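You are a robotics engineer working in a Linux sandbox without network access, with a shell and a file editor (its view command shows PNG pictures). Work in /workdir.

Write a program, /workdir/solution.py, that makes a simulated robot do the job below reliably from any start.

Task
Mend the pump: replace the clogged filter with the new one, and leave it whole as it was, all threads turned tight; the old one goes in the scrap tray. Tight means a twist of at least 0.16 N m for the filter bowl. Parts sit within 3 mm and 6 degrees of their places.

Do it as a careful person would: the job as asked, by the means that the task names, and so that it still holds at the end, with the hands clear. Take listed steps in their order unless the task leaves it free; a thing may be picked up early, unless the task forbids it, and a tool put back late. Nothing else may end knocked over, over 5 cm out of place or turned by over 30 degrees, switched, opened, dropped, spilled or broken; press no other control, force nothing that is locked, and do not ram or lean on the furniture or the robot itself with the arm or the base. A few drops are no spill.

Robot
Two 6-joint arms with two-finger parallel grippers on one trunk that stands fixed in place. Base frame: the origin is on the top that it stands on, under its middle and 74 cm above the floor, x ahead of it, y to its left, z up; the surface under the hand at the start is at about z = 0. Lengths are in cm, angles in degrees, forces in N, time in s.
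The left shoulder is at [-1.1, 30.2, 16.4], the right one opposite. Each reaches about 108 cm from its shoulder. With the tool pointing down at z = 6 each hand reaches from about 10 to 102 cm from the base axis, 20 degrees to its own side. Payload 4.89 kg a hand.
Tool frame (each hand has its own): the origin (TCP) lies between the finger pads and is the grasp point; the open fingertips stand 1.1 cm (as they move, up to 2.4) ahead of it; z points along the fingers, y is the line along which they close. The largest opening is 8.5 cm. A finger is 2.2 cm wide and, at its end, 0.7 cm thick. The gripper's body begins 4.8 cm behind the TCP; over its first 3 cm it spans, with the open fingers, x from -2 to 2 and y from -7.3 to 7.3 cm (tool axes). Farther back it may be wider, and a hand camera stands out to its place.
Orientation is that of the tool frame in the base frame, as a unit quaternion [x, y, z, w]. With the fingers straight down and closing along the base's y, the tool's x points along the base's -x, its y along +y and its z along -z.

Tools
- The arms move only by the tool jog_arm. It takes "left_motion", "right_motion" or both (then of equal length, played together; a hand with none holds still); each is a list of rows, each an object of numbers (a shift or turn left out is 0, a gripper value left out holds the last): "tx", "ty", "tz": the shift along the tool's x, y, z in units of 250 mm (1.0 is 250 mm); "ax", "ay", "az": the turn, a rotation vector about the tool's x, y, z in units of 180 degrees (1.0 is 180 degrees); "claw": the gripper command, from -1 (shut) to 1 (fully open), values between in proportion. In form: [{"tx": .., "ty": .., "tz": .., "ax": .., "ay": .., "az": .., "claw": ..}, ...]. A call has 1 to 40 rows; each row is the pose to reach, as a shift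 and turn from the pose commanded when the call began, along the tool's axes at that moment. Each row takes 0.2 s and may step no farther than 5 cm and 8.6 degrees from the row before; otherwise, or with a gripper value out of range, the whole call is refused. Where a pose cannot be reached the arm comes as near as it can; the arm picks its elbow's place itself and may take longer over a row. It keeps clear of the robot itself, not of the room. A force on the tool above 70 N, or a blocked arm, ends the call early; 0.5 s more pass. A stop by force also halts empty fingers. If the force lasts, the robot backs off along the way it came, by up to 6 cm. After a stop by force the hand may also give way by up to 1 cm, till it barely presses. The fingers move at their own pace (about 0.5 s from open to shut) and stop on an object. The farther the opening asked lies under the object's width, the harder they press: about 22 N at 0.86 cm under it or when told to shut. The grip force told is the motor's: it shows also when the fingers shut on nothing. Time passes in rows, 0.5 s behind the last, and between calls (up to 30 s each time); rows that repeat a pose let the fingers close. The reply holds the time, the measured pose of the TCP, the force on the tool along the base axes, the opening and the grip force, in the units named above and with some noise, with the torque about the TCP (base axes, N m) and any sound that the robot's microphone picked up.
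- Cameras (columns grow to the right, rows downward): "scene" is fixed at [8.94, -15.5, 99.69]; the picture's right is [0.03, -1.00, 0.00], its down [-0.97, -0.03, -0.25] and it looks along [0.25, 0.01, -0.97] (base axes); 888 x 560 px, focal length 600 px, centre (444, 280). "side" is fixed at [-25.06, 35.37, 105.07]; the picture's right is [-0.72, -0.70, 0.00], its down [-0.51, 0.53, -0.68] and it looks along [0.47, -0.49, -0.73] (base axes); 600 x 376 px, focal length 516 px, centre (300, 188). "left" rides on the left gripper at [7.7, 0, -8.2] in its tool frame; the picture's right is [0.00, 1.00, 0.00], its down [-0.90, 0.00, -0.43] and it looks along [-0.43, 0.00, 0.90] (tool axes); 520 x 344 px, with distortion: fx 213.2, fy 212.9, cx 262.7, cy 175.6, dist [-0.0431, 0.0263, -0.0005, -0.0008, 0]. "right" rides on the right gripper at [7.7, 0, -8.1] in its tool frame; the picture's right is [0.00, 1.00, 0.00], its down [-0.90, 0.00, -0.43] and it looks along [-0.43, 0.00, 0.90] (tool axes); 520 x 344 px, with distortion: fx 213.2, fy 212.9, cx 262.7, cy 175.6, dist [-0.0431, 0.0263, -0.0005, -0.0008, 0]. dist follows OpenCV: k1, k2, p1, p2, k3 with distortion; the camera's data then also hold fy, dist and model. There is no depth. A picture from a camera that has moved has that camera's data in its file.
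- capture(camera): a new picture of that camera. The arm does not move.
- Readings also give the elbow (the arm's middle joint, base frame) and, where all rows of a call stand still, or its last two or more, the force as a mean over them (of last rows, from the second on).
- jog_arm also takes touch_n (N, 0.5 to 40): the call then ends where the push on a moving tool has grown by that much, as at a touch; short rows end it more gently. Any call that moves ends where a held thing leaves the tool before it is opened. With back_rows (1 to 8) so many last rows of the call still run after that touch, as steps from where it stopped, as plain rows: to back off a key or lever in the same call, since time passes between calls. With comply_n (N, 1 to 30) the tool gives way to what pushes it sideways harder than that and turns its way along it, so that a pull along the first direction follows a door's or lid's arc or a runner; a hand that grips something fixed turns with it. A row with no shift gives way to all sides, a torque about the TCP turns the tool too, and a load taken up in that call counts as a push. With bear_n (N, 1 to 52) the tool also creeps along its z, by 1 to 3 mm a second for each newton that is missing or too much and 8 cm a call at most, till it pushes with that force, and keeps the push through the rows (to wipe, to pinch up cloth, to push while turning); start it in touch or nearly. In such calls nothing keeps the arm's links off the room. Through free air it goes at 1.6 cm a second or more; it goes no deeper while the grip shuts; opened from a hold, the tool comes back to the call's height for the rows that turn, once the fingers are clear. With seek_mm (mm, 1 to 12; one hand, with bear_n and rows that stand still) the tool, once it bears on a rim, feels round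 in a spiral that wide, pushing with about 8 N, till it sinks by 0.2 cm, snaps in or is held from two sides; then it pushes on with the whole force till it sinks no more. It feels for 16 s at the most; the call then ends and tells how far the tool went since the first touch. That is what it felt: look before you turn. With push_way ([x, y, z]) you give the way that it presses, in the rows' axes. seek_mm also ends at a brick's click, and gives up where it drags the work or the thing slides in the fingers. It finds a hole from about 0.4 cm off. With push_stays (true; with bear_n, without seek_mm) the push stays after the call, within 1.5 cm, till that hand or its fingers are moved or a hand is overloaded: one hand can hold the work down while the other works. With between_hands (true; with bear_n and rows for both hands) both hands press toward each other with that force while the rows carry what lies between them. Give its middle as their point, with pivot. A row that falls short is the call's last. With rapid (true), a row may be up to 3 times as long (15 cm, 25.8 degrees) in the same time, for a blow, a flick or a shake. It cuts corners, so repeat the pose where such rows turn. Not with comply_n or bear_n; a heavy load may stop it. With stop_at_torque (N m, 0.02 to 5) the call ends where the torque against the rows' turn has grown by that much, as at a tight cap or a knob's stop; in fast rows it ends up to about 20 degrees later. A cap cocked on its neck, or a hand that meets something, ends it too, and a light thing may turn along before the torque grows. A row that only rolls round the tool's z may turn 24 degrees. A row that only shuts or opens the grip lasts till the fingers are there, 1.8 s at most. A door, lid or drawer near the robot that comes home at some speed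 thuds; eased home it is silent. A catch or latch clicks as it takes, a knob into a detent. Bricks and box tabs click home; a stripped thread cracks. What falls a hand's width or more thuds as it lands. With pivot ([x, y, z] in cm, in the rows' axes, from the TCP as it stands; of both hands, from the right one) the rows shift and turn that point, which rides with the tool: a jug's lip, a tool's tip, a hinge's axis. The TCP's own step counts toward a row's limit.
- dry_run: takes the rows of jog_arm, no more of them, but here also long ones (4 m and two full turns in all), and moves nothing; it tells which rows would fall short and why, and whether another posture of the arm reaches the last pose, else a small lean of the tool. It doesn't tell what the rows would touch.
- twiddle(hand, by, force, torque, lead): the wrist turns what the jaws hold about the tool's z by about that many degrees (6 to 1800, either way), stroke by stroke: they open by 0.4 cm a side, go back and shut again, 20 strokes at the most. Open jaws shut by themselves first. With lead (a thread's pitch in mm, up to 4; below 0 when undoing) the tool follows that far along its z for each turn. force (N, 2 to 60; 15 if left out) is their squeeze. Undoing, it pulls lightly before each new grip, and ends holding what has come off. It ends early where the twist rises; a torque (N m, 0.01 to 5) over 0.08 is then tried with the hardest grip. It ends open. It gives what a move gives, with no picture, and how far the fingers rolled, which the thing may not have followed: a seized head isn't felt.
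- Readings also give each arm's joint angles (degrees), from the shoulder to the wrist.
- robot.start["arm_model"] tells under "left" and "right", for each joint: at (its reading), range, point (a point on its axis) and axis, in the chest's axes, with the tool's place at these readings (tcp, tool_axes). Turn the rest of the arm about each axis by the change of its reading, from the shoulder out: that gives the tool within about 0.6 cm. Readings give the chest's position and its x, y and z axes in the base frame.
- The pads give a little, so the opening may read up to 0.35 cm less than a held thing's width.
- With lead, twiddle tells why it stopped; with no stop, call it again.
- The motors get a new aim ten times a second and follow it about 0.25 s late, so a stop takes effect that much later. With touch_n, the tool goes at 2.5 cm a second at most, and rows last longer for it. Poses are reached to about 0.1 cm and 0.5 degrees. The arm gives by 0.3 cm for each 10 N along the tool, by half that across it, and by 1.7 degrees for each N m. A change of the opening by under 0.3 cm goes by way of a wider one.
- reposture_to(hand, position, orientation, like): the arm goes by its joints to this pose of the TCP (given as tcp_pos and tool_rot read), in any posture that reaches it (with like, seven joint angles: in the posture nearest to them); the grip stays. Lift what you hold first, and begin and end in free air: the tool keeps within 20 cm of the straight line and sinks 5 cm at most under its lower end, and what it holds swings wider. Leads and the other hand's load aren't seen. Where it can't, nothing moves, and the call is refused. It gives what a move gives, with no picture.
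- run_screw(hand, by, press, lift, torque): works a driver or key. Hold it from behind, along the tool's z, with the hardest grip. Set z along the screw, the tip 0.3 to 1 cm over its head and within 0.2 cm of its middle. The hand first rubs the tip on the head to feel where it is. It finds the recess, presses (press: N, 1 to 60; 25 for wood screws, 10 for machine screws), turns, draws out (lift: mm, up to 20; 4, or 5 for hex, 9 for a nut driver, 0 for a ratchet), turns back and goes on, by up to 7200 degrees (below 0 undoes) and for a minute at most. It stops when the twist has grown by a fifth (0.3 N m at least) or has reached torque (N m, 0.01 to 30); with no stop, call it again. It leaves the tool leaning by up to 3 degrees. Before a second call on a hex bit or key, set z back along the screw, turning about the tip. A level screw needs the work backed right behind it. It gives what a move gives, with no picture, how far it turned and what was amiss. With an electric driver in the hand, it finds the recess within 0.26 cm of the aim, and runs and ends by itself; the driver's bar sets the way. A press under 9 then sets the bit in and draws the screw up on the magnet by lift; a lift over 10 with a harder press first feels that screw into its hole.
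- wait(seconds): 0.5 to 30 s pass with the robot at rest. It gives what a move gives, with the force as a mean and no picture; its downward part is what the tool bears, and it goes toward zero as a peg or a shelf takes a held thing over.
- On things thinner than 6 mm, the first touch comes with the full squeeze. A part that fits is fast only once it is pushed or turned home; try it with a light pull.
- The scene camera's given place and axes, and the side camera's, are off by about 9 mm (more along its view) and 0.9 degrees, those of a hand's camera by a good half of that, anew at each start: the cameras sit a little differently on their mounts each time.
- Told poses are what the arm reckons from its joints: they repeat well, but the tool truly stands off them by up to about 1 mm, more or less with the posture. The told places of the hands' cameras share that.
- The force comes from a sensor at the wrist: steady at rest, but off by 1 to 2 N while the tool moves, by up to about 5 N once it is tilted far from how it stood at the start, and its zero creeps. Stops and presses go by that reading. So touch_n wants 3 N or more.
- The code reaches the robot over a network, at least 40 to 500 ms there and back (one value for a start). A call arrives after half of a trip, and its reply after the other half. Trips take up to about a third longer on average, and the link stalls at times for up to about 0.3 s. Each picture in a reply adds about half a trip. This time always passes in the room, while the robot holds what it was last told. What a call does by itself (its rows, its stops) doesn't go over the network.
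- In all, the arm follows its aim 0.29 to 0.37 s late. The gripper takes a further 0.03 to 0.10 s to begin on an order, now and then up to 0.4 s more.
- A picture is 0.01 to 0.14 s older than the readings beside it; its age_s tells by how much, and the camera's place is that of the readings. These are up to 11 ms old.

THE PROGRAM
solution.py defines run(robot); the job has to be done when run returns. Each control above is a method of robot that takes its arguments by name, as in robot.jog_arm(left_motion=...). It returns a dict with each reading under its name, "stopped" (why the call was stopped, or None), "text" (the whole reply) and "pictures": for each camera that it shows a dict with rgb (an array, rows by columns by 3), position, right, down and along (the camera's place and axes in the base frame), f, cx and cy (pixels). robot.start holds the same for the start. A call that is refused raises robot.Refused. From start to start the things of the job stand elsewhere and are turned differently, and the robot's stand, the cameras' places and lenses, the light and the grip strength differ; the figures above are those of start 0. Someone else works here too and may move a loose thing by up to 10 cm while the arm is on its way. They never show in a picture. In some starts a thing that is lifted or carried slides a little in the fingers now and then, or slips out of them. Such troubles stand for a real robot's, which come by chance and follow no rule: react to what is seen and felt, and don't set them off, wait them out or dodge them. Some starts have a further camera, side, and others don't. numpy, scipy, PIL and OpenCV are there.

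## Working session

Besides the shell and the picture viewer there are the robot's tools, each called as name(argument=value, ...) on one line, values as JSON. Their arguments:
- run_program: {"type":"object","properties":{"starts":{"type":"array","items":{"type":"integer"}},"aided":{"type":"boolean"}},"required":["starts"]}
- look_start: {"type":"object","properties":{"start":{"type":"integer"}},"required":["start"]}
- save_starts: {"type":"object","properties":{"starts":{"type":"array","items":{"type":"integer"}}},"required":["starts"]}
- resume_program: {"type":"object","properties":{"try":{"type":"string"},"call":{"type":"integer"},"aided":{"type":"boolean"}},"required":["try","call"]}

Start 0 reads:
time_s: 0.0
left_tcp_pos: [55.94, -3.95, 32.52]
left_tool_rot: [0.001, 1.0, 0.0, 0.001]
left_force: [0.0, 0.0, 0.0]
left_wrist_torque: [0.0, 0.0, 0.0]
left_opening: 8.53
left_finger_force: 0.1
left_joint angles: [31.2, 24.0, 0.0, 63.8, 87.9, 90.0, 31.1]
left_elbow: [20.41, 32.41, 55.2]
right_tcp_pos: [48.53, -52.44, 27.09]
right_tool_rot: [-0.001, 1.0, -0.001, 0.0]
right_force: [0.0, 0.0, 0.0]
right_wrist_torque: [0.0, 0.0, 0.0]
right_opening: 8.53
right_finger_force: 0.1
right_joint angles: [-31.5, -9.3, 0.0, 109.7, 100.5, 90.0, -31.6]
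right_elbow: [0.5, -37.79, 58.3]
chest position: [0.01, 0.0, 16.41]
chest axes: [[1.0, -0.0002, 0.0], [0.0002, 1.0, 0.0], [0.0, 0.0, 1.0]]
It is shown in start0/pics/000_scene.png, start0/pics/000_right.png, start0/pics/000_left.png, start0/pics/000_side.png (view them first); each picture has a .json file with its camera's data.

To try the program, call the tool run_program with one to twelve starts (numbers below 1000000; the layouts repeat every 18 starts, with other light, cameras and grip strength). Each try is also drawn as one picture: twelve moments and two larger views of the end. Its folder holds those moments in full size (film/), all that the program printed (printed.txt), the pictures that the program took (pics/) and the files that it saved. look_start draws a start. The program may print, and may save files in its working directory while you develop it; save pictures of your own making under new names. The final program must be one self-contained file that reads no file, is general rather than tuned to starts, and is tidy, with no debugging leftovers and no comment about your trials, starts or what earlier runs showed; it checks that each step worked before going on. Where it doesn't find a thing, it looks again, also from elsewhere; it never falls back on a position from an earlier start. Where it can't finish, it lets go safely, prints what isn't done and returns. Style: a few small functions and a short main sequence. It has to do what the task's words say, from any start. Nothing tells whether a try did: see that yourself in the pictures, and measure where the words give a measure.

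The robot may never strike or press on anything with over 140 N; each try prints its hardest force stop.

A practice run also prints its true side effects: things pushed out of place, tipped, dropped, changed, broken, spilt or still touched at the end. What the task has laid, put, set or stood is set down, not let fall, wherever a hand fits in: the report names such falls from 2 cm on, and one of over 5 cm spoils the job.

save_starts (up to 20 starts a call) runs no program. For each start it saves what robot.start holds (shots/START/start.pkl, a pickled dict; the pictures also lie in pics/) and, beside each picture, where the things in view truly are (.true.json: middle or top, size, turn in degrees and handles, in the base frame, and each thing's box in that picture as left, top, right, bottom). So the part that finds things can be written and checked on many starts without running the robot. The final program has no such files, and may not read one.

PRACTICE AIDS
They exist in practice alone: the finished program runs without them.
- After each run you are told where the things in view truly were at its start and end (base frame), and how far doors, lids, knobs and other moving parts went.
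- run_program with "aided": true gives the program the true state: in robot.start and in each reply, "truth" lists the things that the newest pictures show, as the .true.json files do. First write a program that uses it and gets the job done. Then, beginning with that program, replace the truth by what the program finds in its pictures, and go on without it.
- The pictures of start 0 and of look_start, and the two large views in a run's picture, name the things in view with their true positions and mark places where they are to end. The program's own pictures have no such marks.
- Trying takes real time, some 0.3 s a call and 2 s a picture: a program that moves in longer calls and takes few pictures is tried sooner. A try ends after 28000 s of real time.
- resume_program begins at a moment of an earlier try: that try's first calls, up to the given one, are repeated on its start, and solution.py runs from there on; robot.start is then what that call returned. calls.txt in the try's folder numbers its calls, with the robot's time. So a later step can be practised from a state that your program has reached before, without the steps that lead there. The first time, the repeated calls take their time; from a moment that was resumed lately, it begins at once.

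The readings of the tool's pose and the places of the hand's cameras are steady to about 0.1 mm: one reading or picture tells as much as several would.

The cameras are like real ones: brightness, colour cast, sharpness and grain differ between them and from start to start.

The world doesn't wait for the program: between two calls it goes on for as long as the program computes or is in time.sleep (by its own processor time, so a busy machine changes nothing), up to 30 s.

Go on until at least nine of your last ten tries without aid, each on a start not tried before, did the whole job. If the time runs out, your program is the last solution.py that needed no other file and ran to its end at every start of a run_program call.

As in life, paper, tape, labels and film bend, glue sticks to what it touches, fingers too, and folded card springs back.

```bash
cd /workdir; ls -laR . | head -50; for f in start0/pics/*.json; do echo $f; cat $f; echo; done; nproc; free -g; python3 -c "import numpy, scipy, cv2, PIL, sys; print(sys.version, numpy.__version__, scipy.__version__, cv2.__version__)"
```

```text
.:
total 16
drwxr-xr-x  4 agent agent 4096 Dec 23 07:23 .
drwxr-xr-x 22 root  root  4096 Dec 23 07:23 ..
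drwxr-xr-x  2 agent agent 4096 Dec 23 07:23 pics
drwxr-xr-x  3 agent agent 4096 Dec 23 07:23 start0

./pics:
total 8
drwxr-xr-x 2 agent agent 4096 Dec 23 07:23 .
drwxr-xr-x 4 agent agent 4096 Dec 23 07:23 ..

./start0:
total 12
drwxr-xr-x 3 agent agent 4096 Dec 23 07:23 .
drwxr-xr-x 4 agent agent 4096 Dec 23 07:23 ..
drwxr-xr-x 2 agent agent 4096 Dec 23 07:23 pics

./start0/pics:
total 1456
drwxr-xr-x 2 agent agent   4096 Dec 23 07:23 .
drwxr-xr-x 3 agent agent   4096 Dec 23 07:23 ..
-rw-r--r-- 1 agent agent    269 Jan  1  1970 000_left.json
-rw-r--r-- 1 agent agent 198206 Jan  1  1970 000_left.png
-rw-r--r-- 1 agent agent    272 Jan  1  1970 000_right.json
-rw-r--r-- 1 agent agent 236281 Jan  1  1970 000_right.png
-rw-r--r-- 1 agent agent    192 Jan  1  1970 000_scene.json
-rw-r--r-- 1 agent agent 687849 Jan  1  1970 000_scene.png
-rw-r--r-- 1 agent agent    198 Jan  1  1970 000_side.json
-rw-r--r-- 1 agent agent 339265 Jan  1  1970 000_side.png
start0/pics/000_left.json
{"position": [48.31, -3.98, 40.64], "right": [0.001, 1.0, 0.0005], "down": [0.9016, -0.0011, 0.4327], "along": [0.4327, -0.0, -0.9016], "f": 213.2, "cx": 262.7, "cy": 175.6, "fy": 212.9, "dist": [-0.0431, 0.0263, -0.0005, -0.0008, 0], "model": "radial", "age_s": 0.045}
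start0/pics/000_right.json
{"position": [40.83, -52.46, 35.13], "right": [-0.0016, 1.0, -0.0007], "down": [0.9019, 0.0018, 0.432], "along": [0.432, 0.0001, -0.9019], "f": 213.2, "cx": 262.7, "cy": 175.6, "fy": 212.9, "dist": [-0.0431, 0.0263, -0.0005, -0.0008, 0], "model": "radial", "age_s": 0.038}
start0/pics/000_scene.json
{"position": [8.94, -15.5, 99.69], "right": [0.0279, -0.9996, 0.0], "down": [-0.9683, -0.027, -0.2481], "along": [0.248, 0.0069, -0.9687], "f": 599.8, "cx": 444.0, "cy": 280.0, "age_s": 0.028}
start0/pics/000_side.json
{"position": [-25.06, 35.37, 105.07], "right": [-0.7175, -0.6966, 0.0], "down": [-0.5108, 0.5262, -0.6798], "along": [0.4736, -0.4878, -0.7334], "f": 516.5, "cx": 300.0, "cy": 188.0, "age_s": 0.034}
2
               total        used        free      shared  buff/cache   available
Mem:               3           0           3           0           0           3
Swap:              0           0           0
3.13.15 (main, Aug  5 2026, 12:25:43) [GCC 15.3.0] 2.3.5 1.16.1 4.12.0
```

View /workdir/start0/pics/000_scene.png

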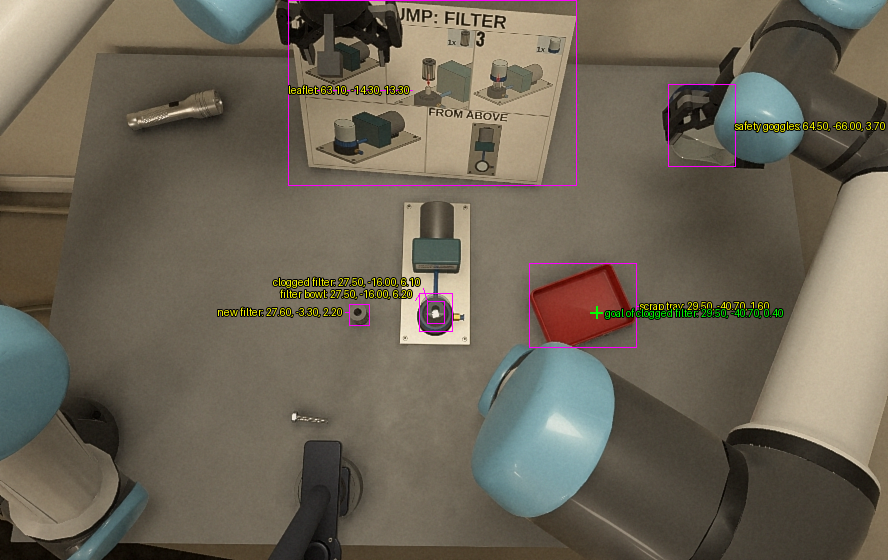

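View /workdir/start0/pics/000_side.png

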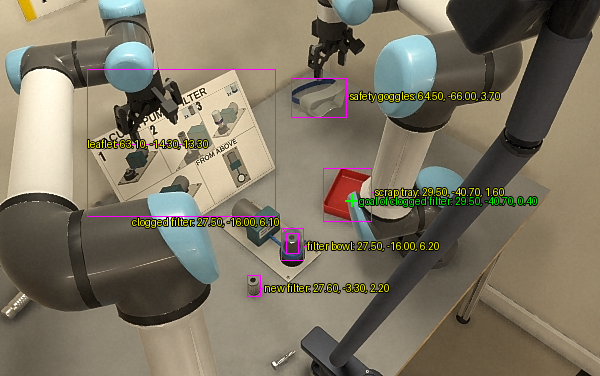

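View /workdir/start0/pics/000_left.png

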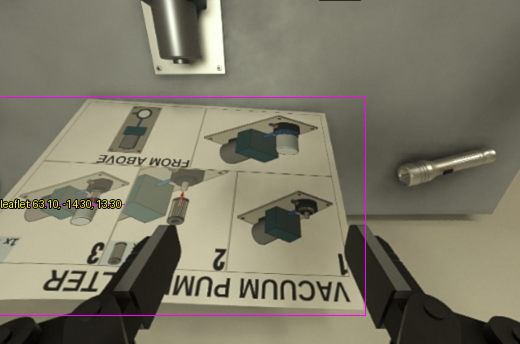

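View /workdir/start0/pics/000_right.png

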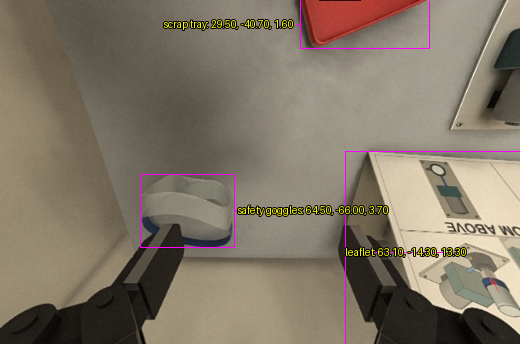

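save_starts(starts=[0,1,2,3,4,5,6,7,8,9,10,11,12,13,14,15,16,17])

```text
shots/0: start.pkl, pics/000_scene.true.json, pics/000_right.true.json, pics/000_left.true.json, pics/000_side.true.json
shots/1: start.pkl, pics/000_scene.true.json, pics/000_right.true.json, pics/000_left.true.json, pics/000_side.true.json
shots/2: start.pkl, pics/000_scene.true.json, pics/000_right.true.json, pics/000_left.true.json, pics/000_side.true.json
shots/3: start.pkl, pics/000_scene.true.json, pics/000_right.true.json, pics/000_left.true.json, pics/000_side.true.json
start 4: the simulator could not run this start; take another
shots/5: start.pkl, pics/000_scene.true.json, pics/000_right.true.json, pics/000_left.true.json, pics/000_side.true.json
shots/6: start.pkl, pics/000_scene.true.json, pics/000_right.true.json, pics/000_left.true.json, pics/000_side.true.json
shots/7: start.pkl, pics/000_scene.true.json, pics/000_right.true.json, pics/000_left.true.json, pics/000_side.true.json
shots/8: start.pkl, pics/000_scene.true.json, pics/000_right.true.json, pics/000_left.true.json, pics/000_side.true.json
shots/9: start.pkl, pics/000_scene.true.json, pics/000_right.true.json, pics/000_left.true.json, pics/000_side.true.json
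shots/10: start.pkl, pics/000_scene.true.json, pics/000_right.true.json, pics/000_left.true.json, pics/000_side.true.json
shots/11: start.pkl, pics/000_scene.true.json, pics/000_right.true.json, pics/000_left.true.json, pics/000_side.true.json
shots/12: start.pkl, pics/000_scene.true.json, pics/000_right.true.json, pics/000_left.true.json, pics/000_side.true.json
shots/13: start.pkl, pics/000_scene.true.json, pics/000_right.true.json, pics/000_left.true.json, pics/000_side.true.json
shots/14: start.pkl, pics/000_scene.true.json, pics/000_right.true.json, pics/000_left.true.json, pics/000_side.true.json
shots/15: start.pkl, pics/000_scene.true.json, pics/000_right.true.json, pics/000_left.true.json, pics/000_side.true.json
shots/16: start.pkl, pics/000_scene.true.json, pics/000_right.true.json, pics/000_left.true.json, pics/000_side.true.json
shots/17: start.pkl, pics/000_scene.true.json, pics/000_right.true.json, pics/000_left.true.json, pics/000_side.true.json
```

```bash
cd /workdir; ls shots shots/0 shots/0/pics; cat shots/0/pics/*scene.true.json
```

```text
shots:
0
1
10
11
12
13
14
15
16
17
2
3
5
6
7
8
9

shots/0:
pics
start.pkl

shots/0/pics:
000_left.json
000_left.png
000_left.true.json
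000_right.json
000_right.png
000_right.true.json
000_scene.json
000_scene.png
000_scene.true.json
000_side.json
000_side.png
000_side.true.json
{"time_s": 0.0, "things": [{"name": "new filter", "centre": [27.6, -3.3, 2.2], "size": [2.8, 2.8, 4.4], "yaw": -149.0, "tilt": 0, "foot_top_z": [0.0, 4.4], "box": [349, 304, 369, 325]}, {"name": "filter bowl", "centre": [27.5, -16.0, 6.2], "size": [5.3, 5.2, 6.3], "yaw": -90.0, "tilt": 0, "foot_top_z": [3.0, 9.3], "box": [419, 293, 452, 331]}, {"name": "clogged filter", "centre": [27.5, -16.0, 6.1], "size": [2.8, 2.8, 4.4], "yaw": -90.0, "tilt": 0, "foot_top_z": [3.9, 8.3], "box": [427, 301, 444, 323]}, {"name": "pump scrap", "top": [29.5, -40.7, 0.4], "size": [14.4, 10.4], "yaw": -69.0}, {"name": "leaflet", "centre": [63.1, -14.3, 13.3], "size": [42.0, 19.3, 26.5], "yaw": -94.0, "tilt": 0, "foot_top_z": [0.0, 26.5], "box": [288, 0, 576, 185]}, {"name": "safety goggles", "centre": [64.5, -66.0, 3.7], "size": [16.4, 15.9, 7.6], "yaw": -100.0, "tilt": 1, "foot_top_z": [-0.1, 7.6], "box": [668, 84, 735, 166]}, {"name": "scrap tray", "centre": [29.5, -40.7, 1.6], "size": [15.0, 11.0, 3.2], "yaw": -69.0, "tilt": 0, "foot_top_z": [0.0, 3.2], "box": [529, 263, 636, 347]}]}
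```

```bash
cd /workdir; cat > dump.py <<'E'
import json,glob,pickle,sys
for s in sorted(int(p.split('/')[1]) for p in glob.glob('shots/*')):
    st=pickle.load(open(f'shots/{s}/start.pkl','rb'))
    print('== start',s, list(st['pictures'].keys()), 'L',st['left_tcp_pos'],'R',st['right_tcp_pos'], 'chest', st['chest position'], 'scene', st['pictures']['scene']['position'])
    seen={}
    for f in glob.glob(f'shots/{s}/pics/*.true.json'):
        for t in json.load(open(f))['things']:
            seen[t['name']]=t
    for n,t in sorted(seen.items()):
        print('   ',n,t.get('centre',t.get('top')),t['size'],t['yaw'],t.get('foot_top_z'))
E
python3 dump.py; python3 -c "
import pickle
st=pickle.load(open('/workdir/shots/0/start.pkl','rb'))
for k,v in st.items():
    if k!='pictures': print(k,':',v)
for k,v in st['pictures'].items(): print(k,{a:(b if a!='rgb' else b.shape) for a,b in v.items()})
"
```

```text
== start 0 ['scene', 'right', 'left', 'side'] L [55.94, -3.95, 32.52] R [48.53, -52.44, 27.09] chest [0.01, 0.0, 16.41] scene [  8.94 -15.5   99.69]
    clogged filter [27.5, -16.0, 6.1] [2.8, 2.8, 4.4] -90.0 [3.9, 8.3]
    filter bowl [27.5, -16.0, 6.2] [5.3, 5.2, 6.3] -90.0 [3.0, 9.3]
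    leaflet [63.1, -14.3, 13.3] [42.0, 19.3, 26.5] -94.0 [0.0, 26.5]
    new filter [27.6, -3.3, 2.2] [2.8, 2.8, 4.4] -149.0 [0.0, 4.4]
    pump scrap [29.5, -40.7, 0.4] [14.4, 10.4] -69.0 None
    safety goggles [64.5, -66.0, 3.7] [16.4, 15.9, 7.6] -100.0 [-0.1, 7.6]
    scrap tray [29.5, -40.7, 1.6] [15.0, 11.0, 3.2] -69.0 [0.0, 3.2]
== start 1 ['scene', 'right', 'left', 'side'] L [46.67, -8.59, 30.12] R [45.78, -52.96, 30.62] chest [-0.02, 0.01, 16.4] scene [ -0.3    9.51 129.99]
    clogged filter [27.5, -16.0, 6.1] [2.8, 2.8, 4.4] -90.0 [3.9, 8.3]
    filter bowl [27.5, -16.0, 6.2] [5.3, 5.2, 6.3] -90.0 [3.0, 9.3]
    leaflet [62.7, -12.2, 13.3] [42.0, 19.3, 26.5] -90.0 [0.0, 26.5]
    new filter [30.4, -24.3, 2.2] [2.8, 2.8, 4.4] -99.0 [0.0, 4.4]
    pump scrap [35.6, -37.5, 0.4] [14.4, 10.4] -108.0 None
    safety goggles [64.5, -66.0, 3.7] [16.4, 15.9, 7.6] -100.0 [-0.1, 7.6]
    scrap tray [35.6, -37.5, 1.6] [15.0, 11.0, 3.2] -108.0 [0.0, 3.2]
== start 2 ['scene', 'right', 'left', 'side'] L [47.26, -4.9, 27.46] R [65.35, -28.2, 27.53] chest [0.02, -0.01, 16.39] scene [ 6.17  6.62 97.51]
    clogged filter [27.5, -16.0, 6.1] [2.8, 2.8, 4.4] -90.0 [3.9, 8.3]
    filter bowl [27.5, -16.0, 6.2] [5.3, 5.2, 6.3] -90.0 [3.0, 9.3]
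    leaflet [62.5, -23.5, 13.3] [42.0, 19.3, 26.5] -91.0 [0.0, 26.5]
    new filter [24.7, 5.3, 2.2] [2.8, 2.8, 4.4] 20.0 [0.0, 4.4]
    pump scrap [15.7, -25.7, 0.4] [14.4, 10.4] -90.0 None
    safety goggles [64.5, -66.0, 3.7] [16.4, 15.9, 7.6] -100.0 [-0.1, 7.6]
== start 3 ['scene', 'right', 'left', 'side'] L [47.0, -6.88, 28.09] R [30.05, -77.39, 29.71] chest [-0.01, 0.01, 16.41] scene [-18.89  -4.65 141.2 ]
    clogged filter [27.5, -16.0, 6.1] [2.8, 2.8, 4.4] -90.0 [3.9, 8.3]
    filter bowl [27.5, -16.0, 6.2] [5.3, 5.2, 6.3] -90.0 [3.0, 9.3]
    leaflet [64.9, -8.7, 13.3] [42.0, 19.3, 26.5] -93.0 [0.0, 26.5]
    new filter [19.2, -23.0, 2.2] [2.8, 2.8, 4.4] -71.0 [0.0, 4.4]
    pump scrap [29.2, -36.0, 0.4] [14.4, 10.4] -77.0 None
    safety goggles [64.5, -66.0, 3.7] [16.4, 15.9, 7.6] -100.0 [-0.1, 7.6]
    scrap tray [29.2, -36.0, 1.6] [15.0, 11.0, 3.2] -77.0 [0.0, 3.2]
    spanner [6.5, -60.0, 0.4] [17.4, 3.0, 0.9] -99.0 [-0.2, 0.9]
== start 5 ['scene', 'right', 'left', 'side'] L [46.72, -8.42, 33.97] R [30.53, -77.81, 33.15] chest [-0.02, -0.01, 16.41] scene [  9.44  -9.19 103.54]
    clogged filter [27.5, -16.0, 6.1] [2.8, 2.8, 4.4] -90.0 [3.9, 8.3]
    filter bowl [27.5, -16.0, 6.2] [5.3, 5.2, 6.3] -90.0 [3.0, 9.3]
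    leaflet [60.5, -20.6, 13.3] [42.0, 19.3, 26.5] -95.0 [0.0, 26.5]
    new filter [23.6, -23.8, 2.2] [2.8, 2.8, 4.4] -32.0 [0.0, 4.4]
    pump scrap [26.6, -36.8, 0.4] [14.4, 10.4] -111.0 None
    safety goggles [64.5, -66.0, 3.7] [16.4, 15.9, 7.6] -100.0 [-0.1, 7.6]
    spanner [6.5, -60.0, 0.4] [17.4, 3.0, 0.9] -99.0 [-0.2, 0.9]
== start 6 ['scene', 'right', 'left', 'side'] L [38.67, -4.46, 32.36] R [45.62, -58.54, 27.12] chest [0.0, -0.01, 16.38] scene [ -7.85   1.93 128.87]
    bolt [10.5, 4.0, 0.9] [5.8, 2.0, 1.7] -98.0 [0.0, 1.7]
    clogged filter [27.5, -16.0, 6.1] [2.8, 2.8, 4.4] -90.0 [3.9, 8.3]
    filter bowl [27.5, -16.0, 6.2] [5.3, 5.2, 6.3] -90.0 [3.0, 9.3]
    leaflet [61.5, -24.7, 13.3] [42.0, 19.3, 26.5] -92.0 [0.0, 26.5]
    new filter [18.5, -10.6, 2.2] [2.8, 2.8, 4.4] -126.0 [0.0, 4.4]
    pump scrap [36.4, -38.9, 0.4] [14.4, 10.4] -97.0 None
    safety goggles [64.5, -66.0, 3.7] [16.4, 15.9, 7.6] -100.0 [-0.1, 7.6]
    scrap tray [36.4, -38.9, 1.6] [15.0, 11.0, 3.2] -97.0 [0.0, 3.2]
== start 7 ['scene', 'right', 'left', 'side'] L [47.52, 0.52, 28.19] R [43.11, -61.97, 31.41] chest [0.0, -0.01, 16.39] scene [  9.94 -16.06 101.68]
    clogged filter [27.5, -16.0, 6.1] [2.8, 2.8, 4.4] -90.0 [3.9, 8.3]
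    filter bowl [27.5, -16.0, 6.2] [5.3, 5.2, 6.3] -90.0 [3.0, 9.3]
    leaflet [63.4, -16.3, 13.3] [42.0, 19.3, 26.5] -88.0 [0.0, 26.5]
    new filter [25.3, 3.4, 2.2] [2.8, 2.8, 4.4] 49.0 [0.0, 4.4]
    pump scrap [38.9, -35.2, 0.4] [14.4, 10.4] -78.0 None
    safety goggles [64.5, -66.0, 3.7] [16.4, 15.9, 7.6] -100.0 [-0.1, 7.6]
    scrap tray [38.9, -35.2, 1.6] [15.0, 11.0, 3.2] -78.0 [0.0, 3.2]
    torch [64.5, 32.0, 2.2] [16.7, 4.4, 4.4] -76.0 [0.0, 4.4]
== start 8 ['scene', 'right', 'left', 'side'] L [38.54, -4.7, 31.64] R [45.3, -61.89, 36.97] chest [-0.01, -0.01, 16.41] scene [ 51.92 -34.55 103.95]
    bolt [10.5, 4.0, 0.9] [5.8, 2.0, 1.7] -98.0 [0.0, 1.7]
    clogged filter [27.5, -16.0, 6.1] [2.8, 2.8, 4.4] -90.0 [3.9, 8.3]
    filter bowl [27.5, -16.0, 6.2] [5.3, 5.2, 6.3] -90.0 [3.0, 9.3]
    leaflet [61.4, -15.1, 13.3] [42.0, 19.3, 26.5] -95.0 [0.0, 26.5]
    new filter [19.6, -5.0, 2.2] [2.8, 2.8, 4.4] 159.0 [0.0, 4.4]
    pump scrap [29.9, -37.7, 0.4] [14.4, 10.4] -75.0 None
    safety goggles [64.5, -66.0, 3.7] [16.4, 15.9, 7.6] -100.0 [-0.1, 7.6]
== start 9 ['scene', 'right', 'left', 'side'] L [46.76, -8.16, 35.81] R [43.98, -59.44, 30.38] chest [-0.01, -0.01, 16.39] scene [ 12.27 -16.98 107.46]
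    clogged filter [27.5, -16.0, 6.1] [2.8, 2.8, 4.4] -90.0 [3.9, 8.3]
    filter bowl [27.5, -16.0, 6.2] [5.3, 5.2, 6.3] -90.0 [3.0, 9.3]
    leaflet [65.1, -11.8, 13.3] [42.0, 19.3, 26.5] -91.0 [0.0, 26.5]
    new filter [19.6, 7.9, 2.2] [2.8, 2.8, 4.4] 121.0 [0.0, 4.4]
    pump scrap [31.3, -36.5, 0.4] [14.4, 10.4] -124.0 None
    safety goggles [64.5, -66.0, 3.7] [16.4, 15.9, 7.6] -100.0 [-0.1, 7.6]
    scrap tray [31.3, -36.5, 1.6] [15.0, 11.0, 3.2] -124.0 [0.0, 3.2]
== start 10 ['scene', 'right', 'left', 'side'] L [38.48, -5.7, 28.43] R [39.04, -59.29, 26.83] chest [-0.02, 0.02, 16.4] scene [ 33.12  -3.64 105.18]
    bolt [10.5, 4.0, 0.9] [5.8, 2.0, 1.7] -98.0 [0.0, 1.7]
    clogged filter [27.5, -16.0, 6.1] [2.8, 2.8, 4.4] -90.0 [3.9, 8.3]
    filter bowl [27.5, -16.0, 6.2] [5.3, 5.2, 6.3] -90.0 [3.0, 9.3]
    leaflet [60.8, -12.7, 13.3] [42.0, 19.3, 26.5] -92.0 [0.0, 26.5]
    new filter [14.4, -14.1, 2.2] [2.8, 2.8, 4.4] -171.0 [0.0, 4.4]
    pump scrap [35.2, -37.3, 0.4] [14.4, 10.4] -126.0 None
    safety goggles [64.5, -66.0, 3.7] [16.4, 15.9, 7.6] -100.0 [-0.1, 7.6]
    scrap tray [35.2, -37.3, 1.6] [15.0, 11.0, 3.2] -126.0 [0.0, 3.2]
    spanner [6.5, -60.0, 0.4] [17.4, 3.0, 0.9] -99.0 [-0.2, 0.9]
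== start 11 ['scene', 'right', 'left', 'side'] L [56.03, -2.44, 30.98] R [51.27, -56.64, 34.89] chest [-0.0, 0.0, 16.41] scene [ -3.15  -3.78 102.46]
    clogged filter [27.5, -16.0, 6.1] [2.8, 2.8, 4.4] -90.0 [3.9, 8.3]
    filter bowl [27.5, -16.0, 6.2] [5.3, 5.2, 6.3] -90.0 [3.0, 9.3]
    leaflet [61.7, -2.3, 13.3] [42.0, 19.3, 26.5] -92.0 [0.0, 26.5]
    new filter [21.2, -1.8, 2.2] [2.8, 2.8, 4.4] -47.0 [0.0, 4.4]
    pump scrap [41.6, -35.0, 0.4] [14.4, 10.4] -83.0 None
    safety goggles [64.5, -66.0, 3.7] [16.4, 15.9, 7.6] -100.0 [-0.1, 7.6]
    scrap tray [41.6, -35.0, 1.6] [15.0, 11.0, 3.2] -83.0 [0.0, 3.2]
    torch [64.5, 32.0, 2.2] [16.7, 4.4, 4.4] -76.0 [0.0, 4.4]
== start 12 ['scene', 'right', 'left', 'side'] L [47.27, -4.37, 29.59] R [37.03, -50.21, 27.8] chest [0.01, 0.01, 16.42] scene [  1.    15.24 125.39]
    clogged filter [27.5, -16.0, 6.1] [2.8, 2.8, 4.4] -90.0 [3.9, 8.3]
    filter bowl [27.5, -16.0, 6.2] [5.3, 5.2, 6.3] -90.0 [3.0, 9.3]
    leaflet [60.3, -24.3, 13.3] [42.0, 19.3, 26.5] -98.0 [0.0, 26.5]
    new filter [27.9, 0.6, 2.2] [2.8, 2.8, 4.4] 101.0 [0.0, 4.4]
    pump scrap [33.0, -37.0, 0.4] [14.4, 10.4] -80.0 None
    safety goggles [64.5, -66.0, 3.7] [16.4, 15.9, 7.6] -100.0 [-0.1, 7.6]
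    scrap tray [33.0, -37.0, 1.6] [15.0, 11.0, 3.2] -80.0 [0.0, 3.2]
    spanner [6.5, -60.0, 0.4] [17.4, 3.0, 0.9] -99.0 [-0.2, 0.9]
== start 13 ['scene', 'right', 'left', 'side'] L [38.86, -2.07, 35.82] R [44.97, -43.21, 33.11] chest [0.02, -0.0, 16.4] scene [  7.61 -11.79 101.69]
    clogged filter [27.5, -16.0, 6.1] [2.8, 2.8, 4.4] -90.0 [3.9, 8.3]
    filter bowl [27.5, -16.0, 6.2] [5.3, 5.2, 6.3] -90.0 [3.0, 9.3]
    leaflet [65.3, -21.8, 13.3] [42.0, 19.3, 26.5] -91.0 [0.0, 26.5]
    new filter [27.5, 10.0, 2.2] [2.8, 2.8, 4.4] 117.0 [0.0, 4.4]
    pump scrap [39.4, -43.1, 0.4] [14.4, 10.4] -124.0 None
    safety goggles [64.5, -66.0, 3.7] [16.4, 15.9, 7.6] -100.0 [-0.1, 7.6]
    scrap tray [39.4, -43.1, 1.6] [15.0, 11.0, 3.2] -124.0 [0.0, 3.2]
== start 14 ['scene', 'right', 'left', 'side'] L [38.38, -6.13, 35.13] R [45.53, -54.23, 30.54] chest [-0.01, 0.01, 16.4] scene [  8.62 -22.62  97.9 ]
    clogged filter [27.5, -16.0, 6.1] [2.8, 2.8, 4.4] -90.0 [3.9, 8.3]
    filter bowl [27.5, -16.0, 6.2] [5.3, 5.2, 6.3] -90.0 [3.0, 9.3]
    leaflet [60.6, -24.1, 13.3] [42.0, 19.3, 26.5] -105.0 [0.0, 26.5]
    new filter [31.0, -1.9, 2.2] [2.8, 2.8, 4.4] -6.0 [0.0, 4.4]
    pump scrap [31.1, -38.5, 0.4] [14.4, 10.4] -73.0 None
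    safety goggles [64.5, -66.0, 3.7] [16.4, 15.9, 7.6] -100.0 [-0.1, 7.6]
    scrap tray [31.1, -38.5, 1.6] [15.0, 11.0, 3.2] -73.0 [0.0, 3.2]
== start 15 ['scene', 'right', 'left', 'side'] L [38.41, -5.5, 30.34] R [51.97, -60.01, 35.48] chest [-0.01, 0.01, 16.41] scene [ 8.05  1.63 99.55]
    bolt [10.5, 4.0, 0.9] [5.8, 2.0, 1.7] -98.0 [0.0, 1.7]
    clogged filter [27.5, -16.0, 6.1] [2.8, 2.8, 4.4] -90.0 [3.9, 8.3]
    filter bowl [27.5, -16.0, 6.2] [5.3, 5.2, 6.3] -90.0 [3.0, 9.3]
    leaflet [60.4, -27.1, 13.3] [42.0, 19.3, 26.5] -87.0 [0.0, 26.5]
    new filter [23.1, -0.6, 2.2] [2.8, 2.8, 4.4] 157.0 [0.0, 4.4]
    pump scrap [37.2, -40.9, 0.4] [14.4, 10.4] -91.0 None
    safety goggles [64.5, -66.0, 3.7] [16.4, 15.9, 7.6] -100.0 [-0.1, 7.6]
    scrap tray [37.2, -40.9, 1.6] [15.0, 11.0, 3.2] -91.0 [0.0, 3.2]
== start 16 ['scene', 'right', 'left', 'side'] L [38.46, -5.56, 33.7] R [36.64, -51.45, 34.47] chest [0.0, -0.01, 16.39] scene [ -0.99 -14.49 107.1 ]
    bolt [10.5, 4.0, 0.9] [5.8, 2.0, 1.7] -98.0 [0.0, 1.7]
    clogged filter [27.5, -16.0, 6.1] [2.8, 2.8, 4.4] -90.0 [3.9, 8.3]
    filter bowl [27.5, -16.0, 6.2] [5.3, 5.2, 6.3] -90.0 [3.0, 9.3]
    leaflet [61.2, -3.6, 13.3] [42.0, 19.3, 26.5] -94.0 [0.0, 26.5]
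    new filter [15.4, 5.8, 2.2] [2.8, 2.8, 4.4] 12.0 [0.0, 4.4]
    pump scrap [28.1, -35.9, 0.4] [14.4, 10.4] -59.0 None
    safety goggles [64.5, -66.0, 3.7] [16.4, 15.9, 7.6] -100.0 [-0.1, 7.6]
    scrap tray [28.1, -35.9, 1.6] [15.0, 11.0, 3.2] -59.0 [0.0, 3.2]
== start 17 ['scene', 'right', 'left', 'side'] L [47.05, -5.83, 27.12] R [38.4, -57.11, 31.49] chest [-0.01, 0.0, 16.4] scene [  5.06 -41.12 103.14]
    clogged filter [27.5, -16.0, 6.1] [2.8, 2.8, 4.4] -90.0 [3.9, 8.3]
    filter bowl [27.5, -16.0, 6.2] [5.3, 5.2, 6.3] -90.0 [3.0, 9.3]
    leaflet [61.4, -9.6, 13.3] [42.0, 19.3, 26.5] -96.0 [0.0, 26.5]
    new filter [43.3, -28.5, 2.2] [2.8, 2.8, 4.4] -154.0 [0.0, 4.4]
    pump scrap [24.9, -36.6, 0.4] [14.4, 10.4] -91.0 None
    safety goggles [64.5, -66.0, 3.7] [16.4, 15.9, 7.6] -100.0 [-0.1, 7.6]
    scrap tray [24.9, -36.6, 1.6] [15.0, 11.0, 3.2] -91.0 [0.0, 3.2]
    spanner [6.5, -60.0, 0.4] [17.4, 3.0, 0.9] -99.0 [-0.2, 0.9]
stopped : None
text : time_s: 0.0
left_tcp_pos: [55.94, -3.95, 32.52]
left_tool_rot: [0.001, 1.0, 0.0, 0.001]
left_force: [0.0, 0.0, 0.0]
left_wrist_torque: [0.0, 0.0, 0.0]
left_opening: 8.53
left_finger_force: 0.1
left_joint angles: [31.2, 24.0, 0.0, 63.8, 87.9, 90.0, 31.1]
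left_elbow: [20.41, 32.41, 55.2]
right_tcp_pos: [48.53, -52.44, 27.09]
right_tool_rot: [-0.001, 1.0, -0.001, 0.0]
right_force: [0.0, 0.0, 0.0]
right_wrist_torque: [0.0, 0.0, 0.0]
right_opening: 8.53
right_finger_force: 0.1
right_joint angles: [-31.5, -9.3, 0.0, 109.7, 100.5, 90.0, -31.6]
right_elbow: [0.5, -37.79, 58.3]
chest position: [0.01, 0.0, 16.41]
chest axes: [[1.0, -0.0002, 0.0], [0.0002, 1.0, 0.0], [0.0, 0.0, 1.0]]
time_s : 0.0
left_tcp_pos : [55.94, -3.95, 32.52]
left_tool_rot : [0.001, 1.0, 0.0, 0.001]
left_force : [0.0, 0.0, 0.0]
left_wrist_torque : [0.0, 0.0, 0.0]
left_opening : 8.53
left_finger_force : 0.1
left_joint angles : [31.2, 24.0, 0.0, 63.8, 87.9, 90.0, 31.1]
left_elbow : [20.41, 32.41, 55.2]
right_tcp_pos : [48.53, -52.44, 27.09]
right_tool_rot : [-0.001, 1.0, -0.001, 0.0]
right_force : [0.0, 0.0, 0.0]
right_wrist_torque : [0.0, 0.0, 0.0]
right_opening : 8.53
right_finger_force : 0.1
right_joint angles : [-31.5, -9.3, 0.0, 109.7, 100.5, 90.0, -31.6]
right_elbow : [0.5, -37.79, 58.3]
chest position : [0.01, 0.0, 16.41]
chest axes : [[1.0, -0.0002, 0.0], [0.0002, 1.0, 0.0], [0.0, 0.0, 1.0]]
arm_model : {'left': {'at': [31.22, 24.01, 0.0, 63.78, 87.87, 90.0, 31.13], 'range': [[-170.0, 170.0], [-95.0, 112.0], [0.0, 0.0], [2.0, 164.0], [-66.0, 273.0], [-170.0, 170.0], [-175.0, 175.0]], 'point': [[6.0, 42.0, 0.0], [-1.15, 30.2, 0.0], [-1.15, 30.2, 0.0], [20.43, 32.44, 38.82], [53.93, 12.14, 40.33], [47.35, 1.27, 40.33], [55.91, -3.92, 30.35]], 'axis': [[0.0, 0.0, -1.0], [0.5183, 0.8552, 0.0], [0.0, 0.0, 0.0], [0.5183, 0.8552, 0.0], [-0.5183, -0.8552, 0.0], [0.8552, -0.5183, 0.0014], [-0.0012, 0.0007, 1.0]], 'slides': [False, False, False, False, False, False, False], 'tcp': [55.93, -3.92, 16.14], 'tool_axes': [[-1.0, 0.0015, -0.0012], [0.0015, 1.0, -0.0007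], [0.0012, -0.0007, -1.0]]}, 'right': {'at': [-31.53, -9.3, 0.0, 109.7, 100.47, 90.05, -31.61], 'range': [[-170.0, 170.0], [-95.0, 112.0], [0.0, 0.0], [2.0, 164.0], [-66.0, 273.0], [-170.0, 170.0], [-175.0, 175.0]], 'point': [[6.0, -42.0, 0.0], [13.22, -30.24, 0.0], [13.22, -30.24, 0.0], [0.51, -37.81, 41.95], [33.38, -57.97, 34.87], [40.02, -47.15, 34.87], [48.55, -52.39, 24.88]], 'axis': [[0.0, 0.0, 1.0], [0.5229, 0.8524, 0.0], [0.0, 0.0, 0.0], [0.5229, 0.8524, 0.0], [-0.5229, -0.8524, 0.0], [-0.8524, 0.5229, -0.0011], [0.0005, -0.0013, -1.0]], 'slides': [False, False, False, False, False, False, False], 'tcp': [48.55, -52.41, 10.67], 'tool_axes': [[-1.0, -0.0014, -0.0005], [-0.0014, 1.0, -0.0013], [0.0005, -0.0013, -1.0]]}}
scene {'position': array([  8.94, -15.5 ,  99.69]), 'right': array([ 0.0279, -0.9996,  0.    ]), 'down': array([-0.9683, -0.027 , -0.2481]), 'along': array([ 0.248 ,  0.0069, -0.9687]), 'f': 599.8, 'cx': 444.0, 'cy': 280.0, 'age_s': 0.028, 'rgb': (560, 888, 3)}
right {'position': array([ 40.83, -52.46,  35.13]), 'right': array([-1.6e-03,  1.0e+00, -7.0e-04]), 'down': array([0.9019, 0.0018, 0.432 ]), 'along': array([ 4.320e-01,  1.000e-04, -9.019e-01]), 'f': 213.2, 'cx': 262.7, 'cy': 175.6, 'fy': 212.9, 'dist': array([-0.0431,  0.0263, -0.0005, -0.0008,  0.    ]), 'model': 'radial', 'age_s': 0.038, 'rgb': (344, 520, 3)}
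left {'position': array([48.31, -3.98, 40.64]), 'right': array([1.e-03, 1.e+00, 5.e-04]), 'down': array([ 0.9016, -0.0011,  0.4327]), 'along': array([ 0.4327, -0.    , -0.9016]), 'f': 213.2, 'cx': 262.7, 'cy': 175.6, 'fy': 212.9, 'dist': array([-0.0431,  0.0263, -0.0005, -0.0008,  0.    ]), 'model': 'radial', 'age_s': 0.045, 'rgb': (344, 520, 3)}
side {'position': array([-25.06,  35.37, 105.07]), 'right': array([-0.7175, -0.6966,  0.    ]), 'down': array([-0.5108,  0.5262, -0.6798]), 'along': array([ 0.4736, -0.4878, -0.7334]), 'f': 516.5, 'cx': 300.0, 'cy': 188.0, 'age_s': 0.034, 'rgb': (376, 600, 3)}
```

```bash
cd /workdir; mkdir -p my; python3 -c "
import cv2,glob,numpy as np
ss=sorted(int(p.split('/')[1]) for p in glob.glob('shots/*'))
for k in range(0,len(ss),6):
    ims=[]
    for s in ss[k:k+6]:
        im=cv2.imread(f'shots/{s}/pics/000_scene.png'); cv2.putText(im,str(s),(10,40),0,1.3,(0,255,255),3); ims.append(im)
    while len(ims)<6: ims.append(np.zeros_like(ims[0]))
    cv2.imwrite(f'my/sheet{k//6}.png',np.vstack([np.hstack(ims[i:i+2]) for i in (0,2,4)]))
"
```

```text
(no output)
```

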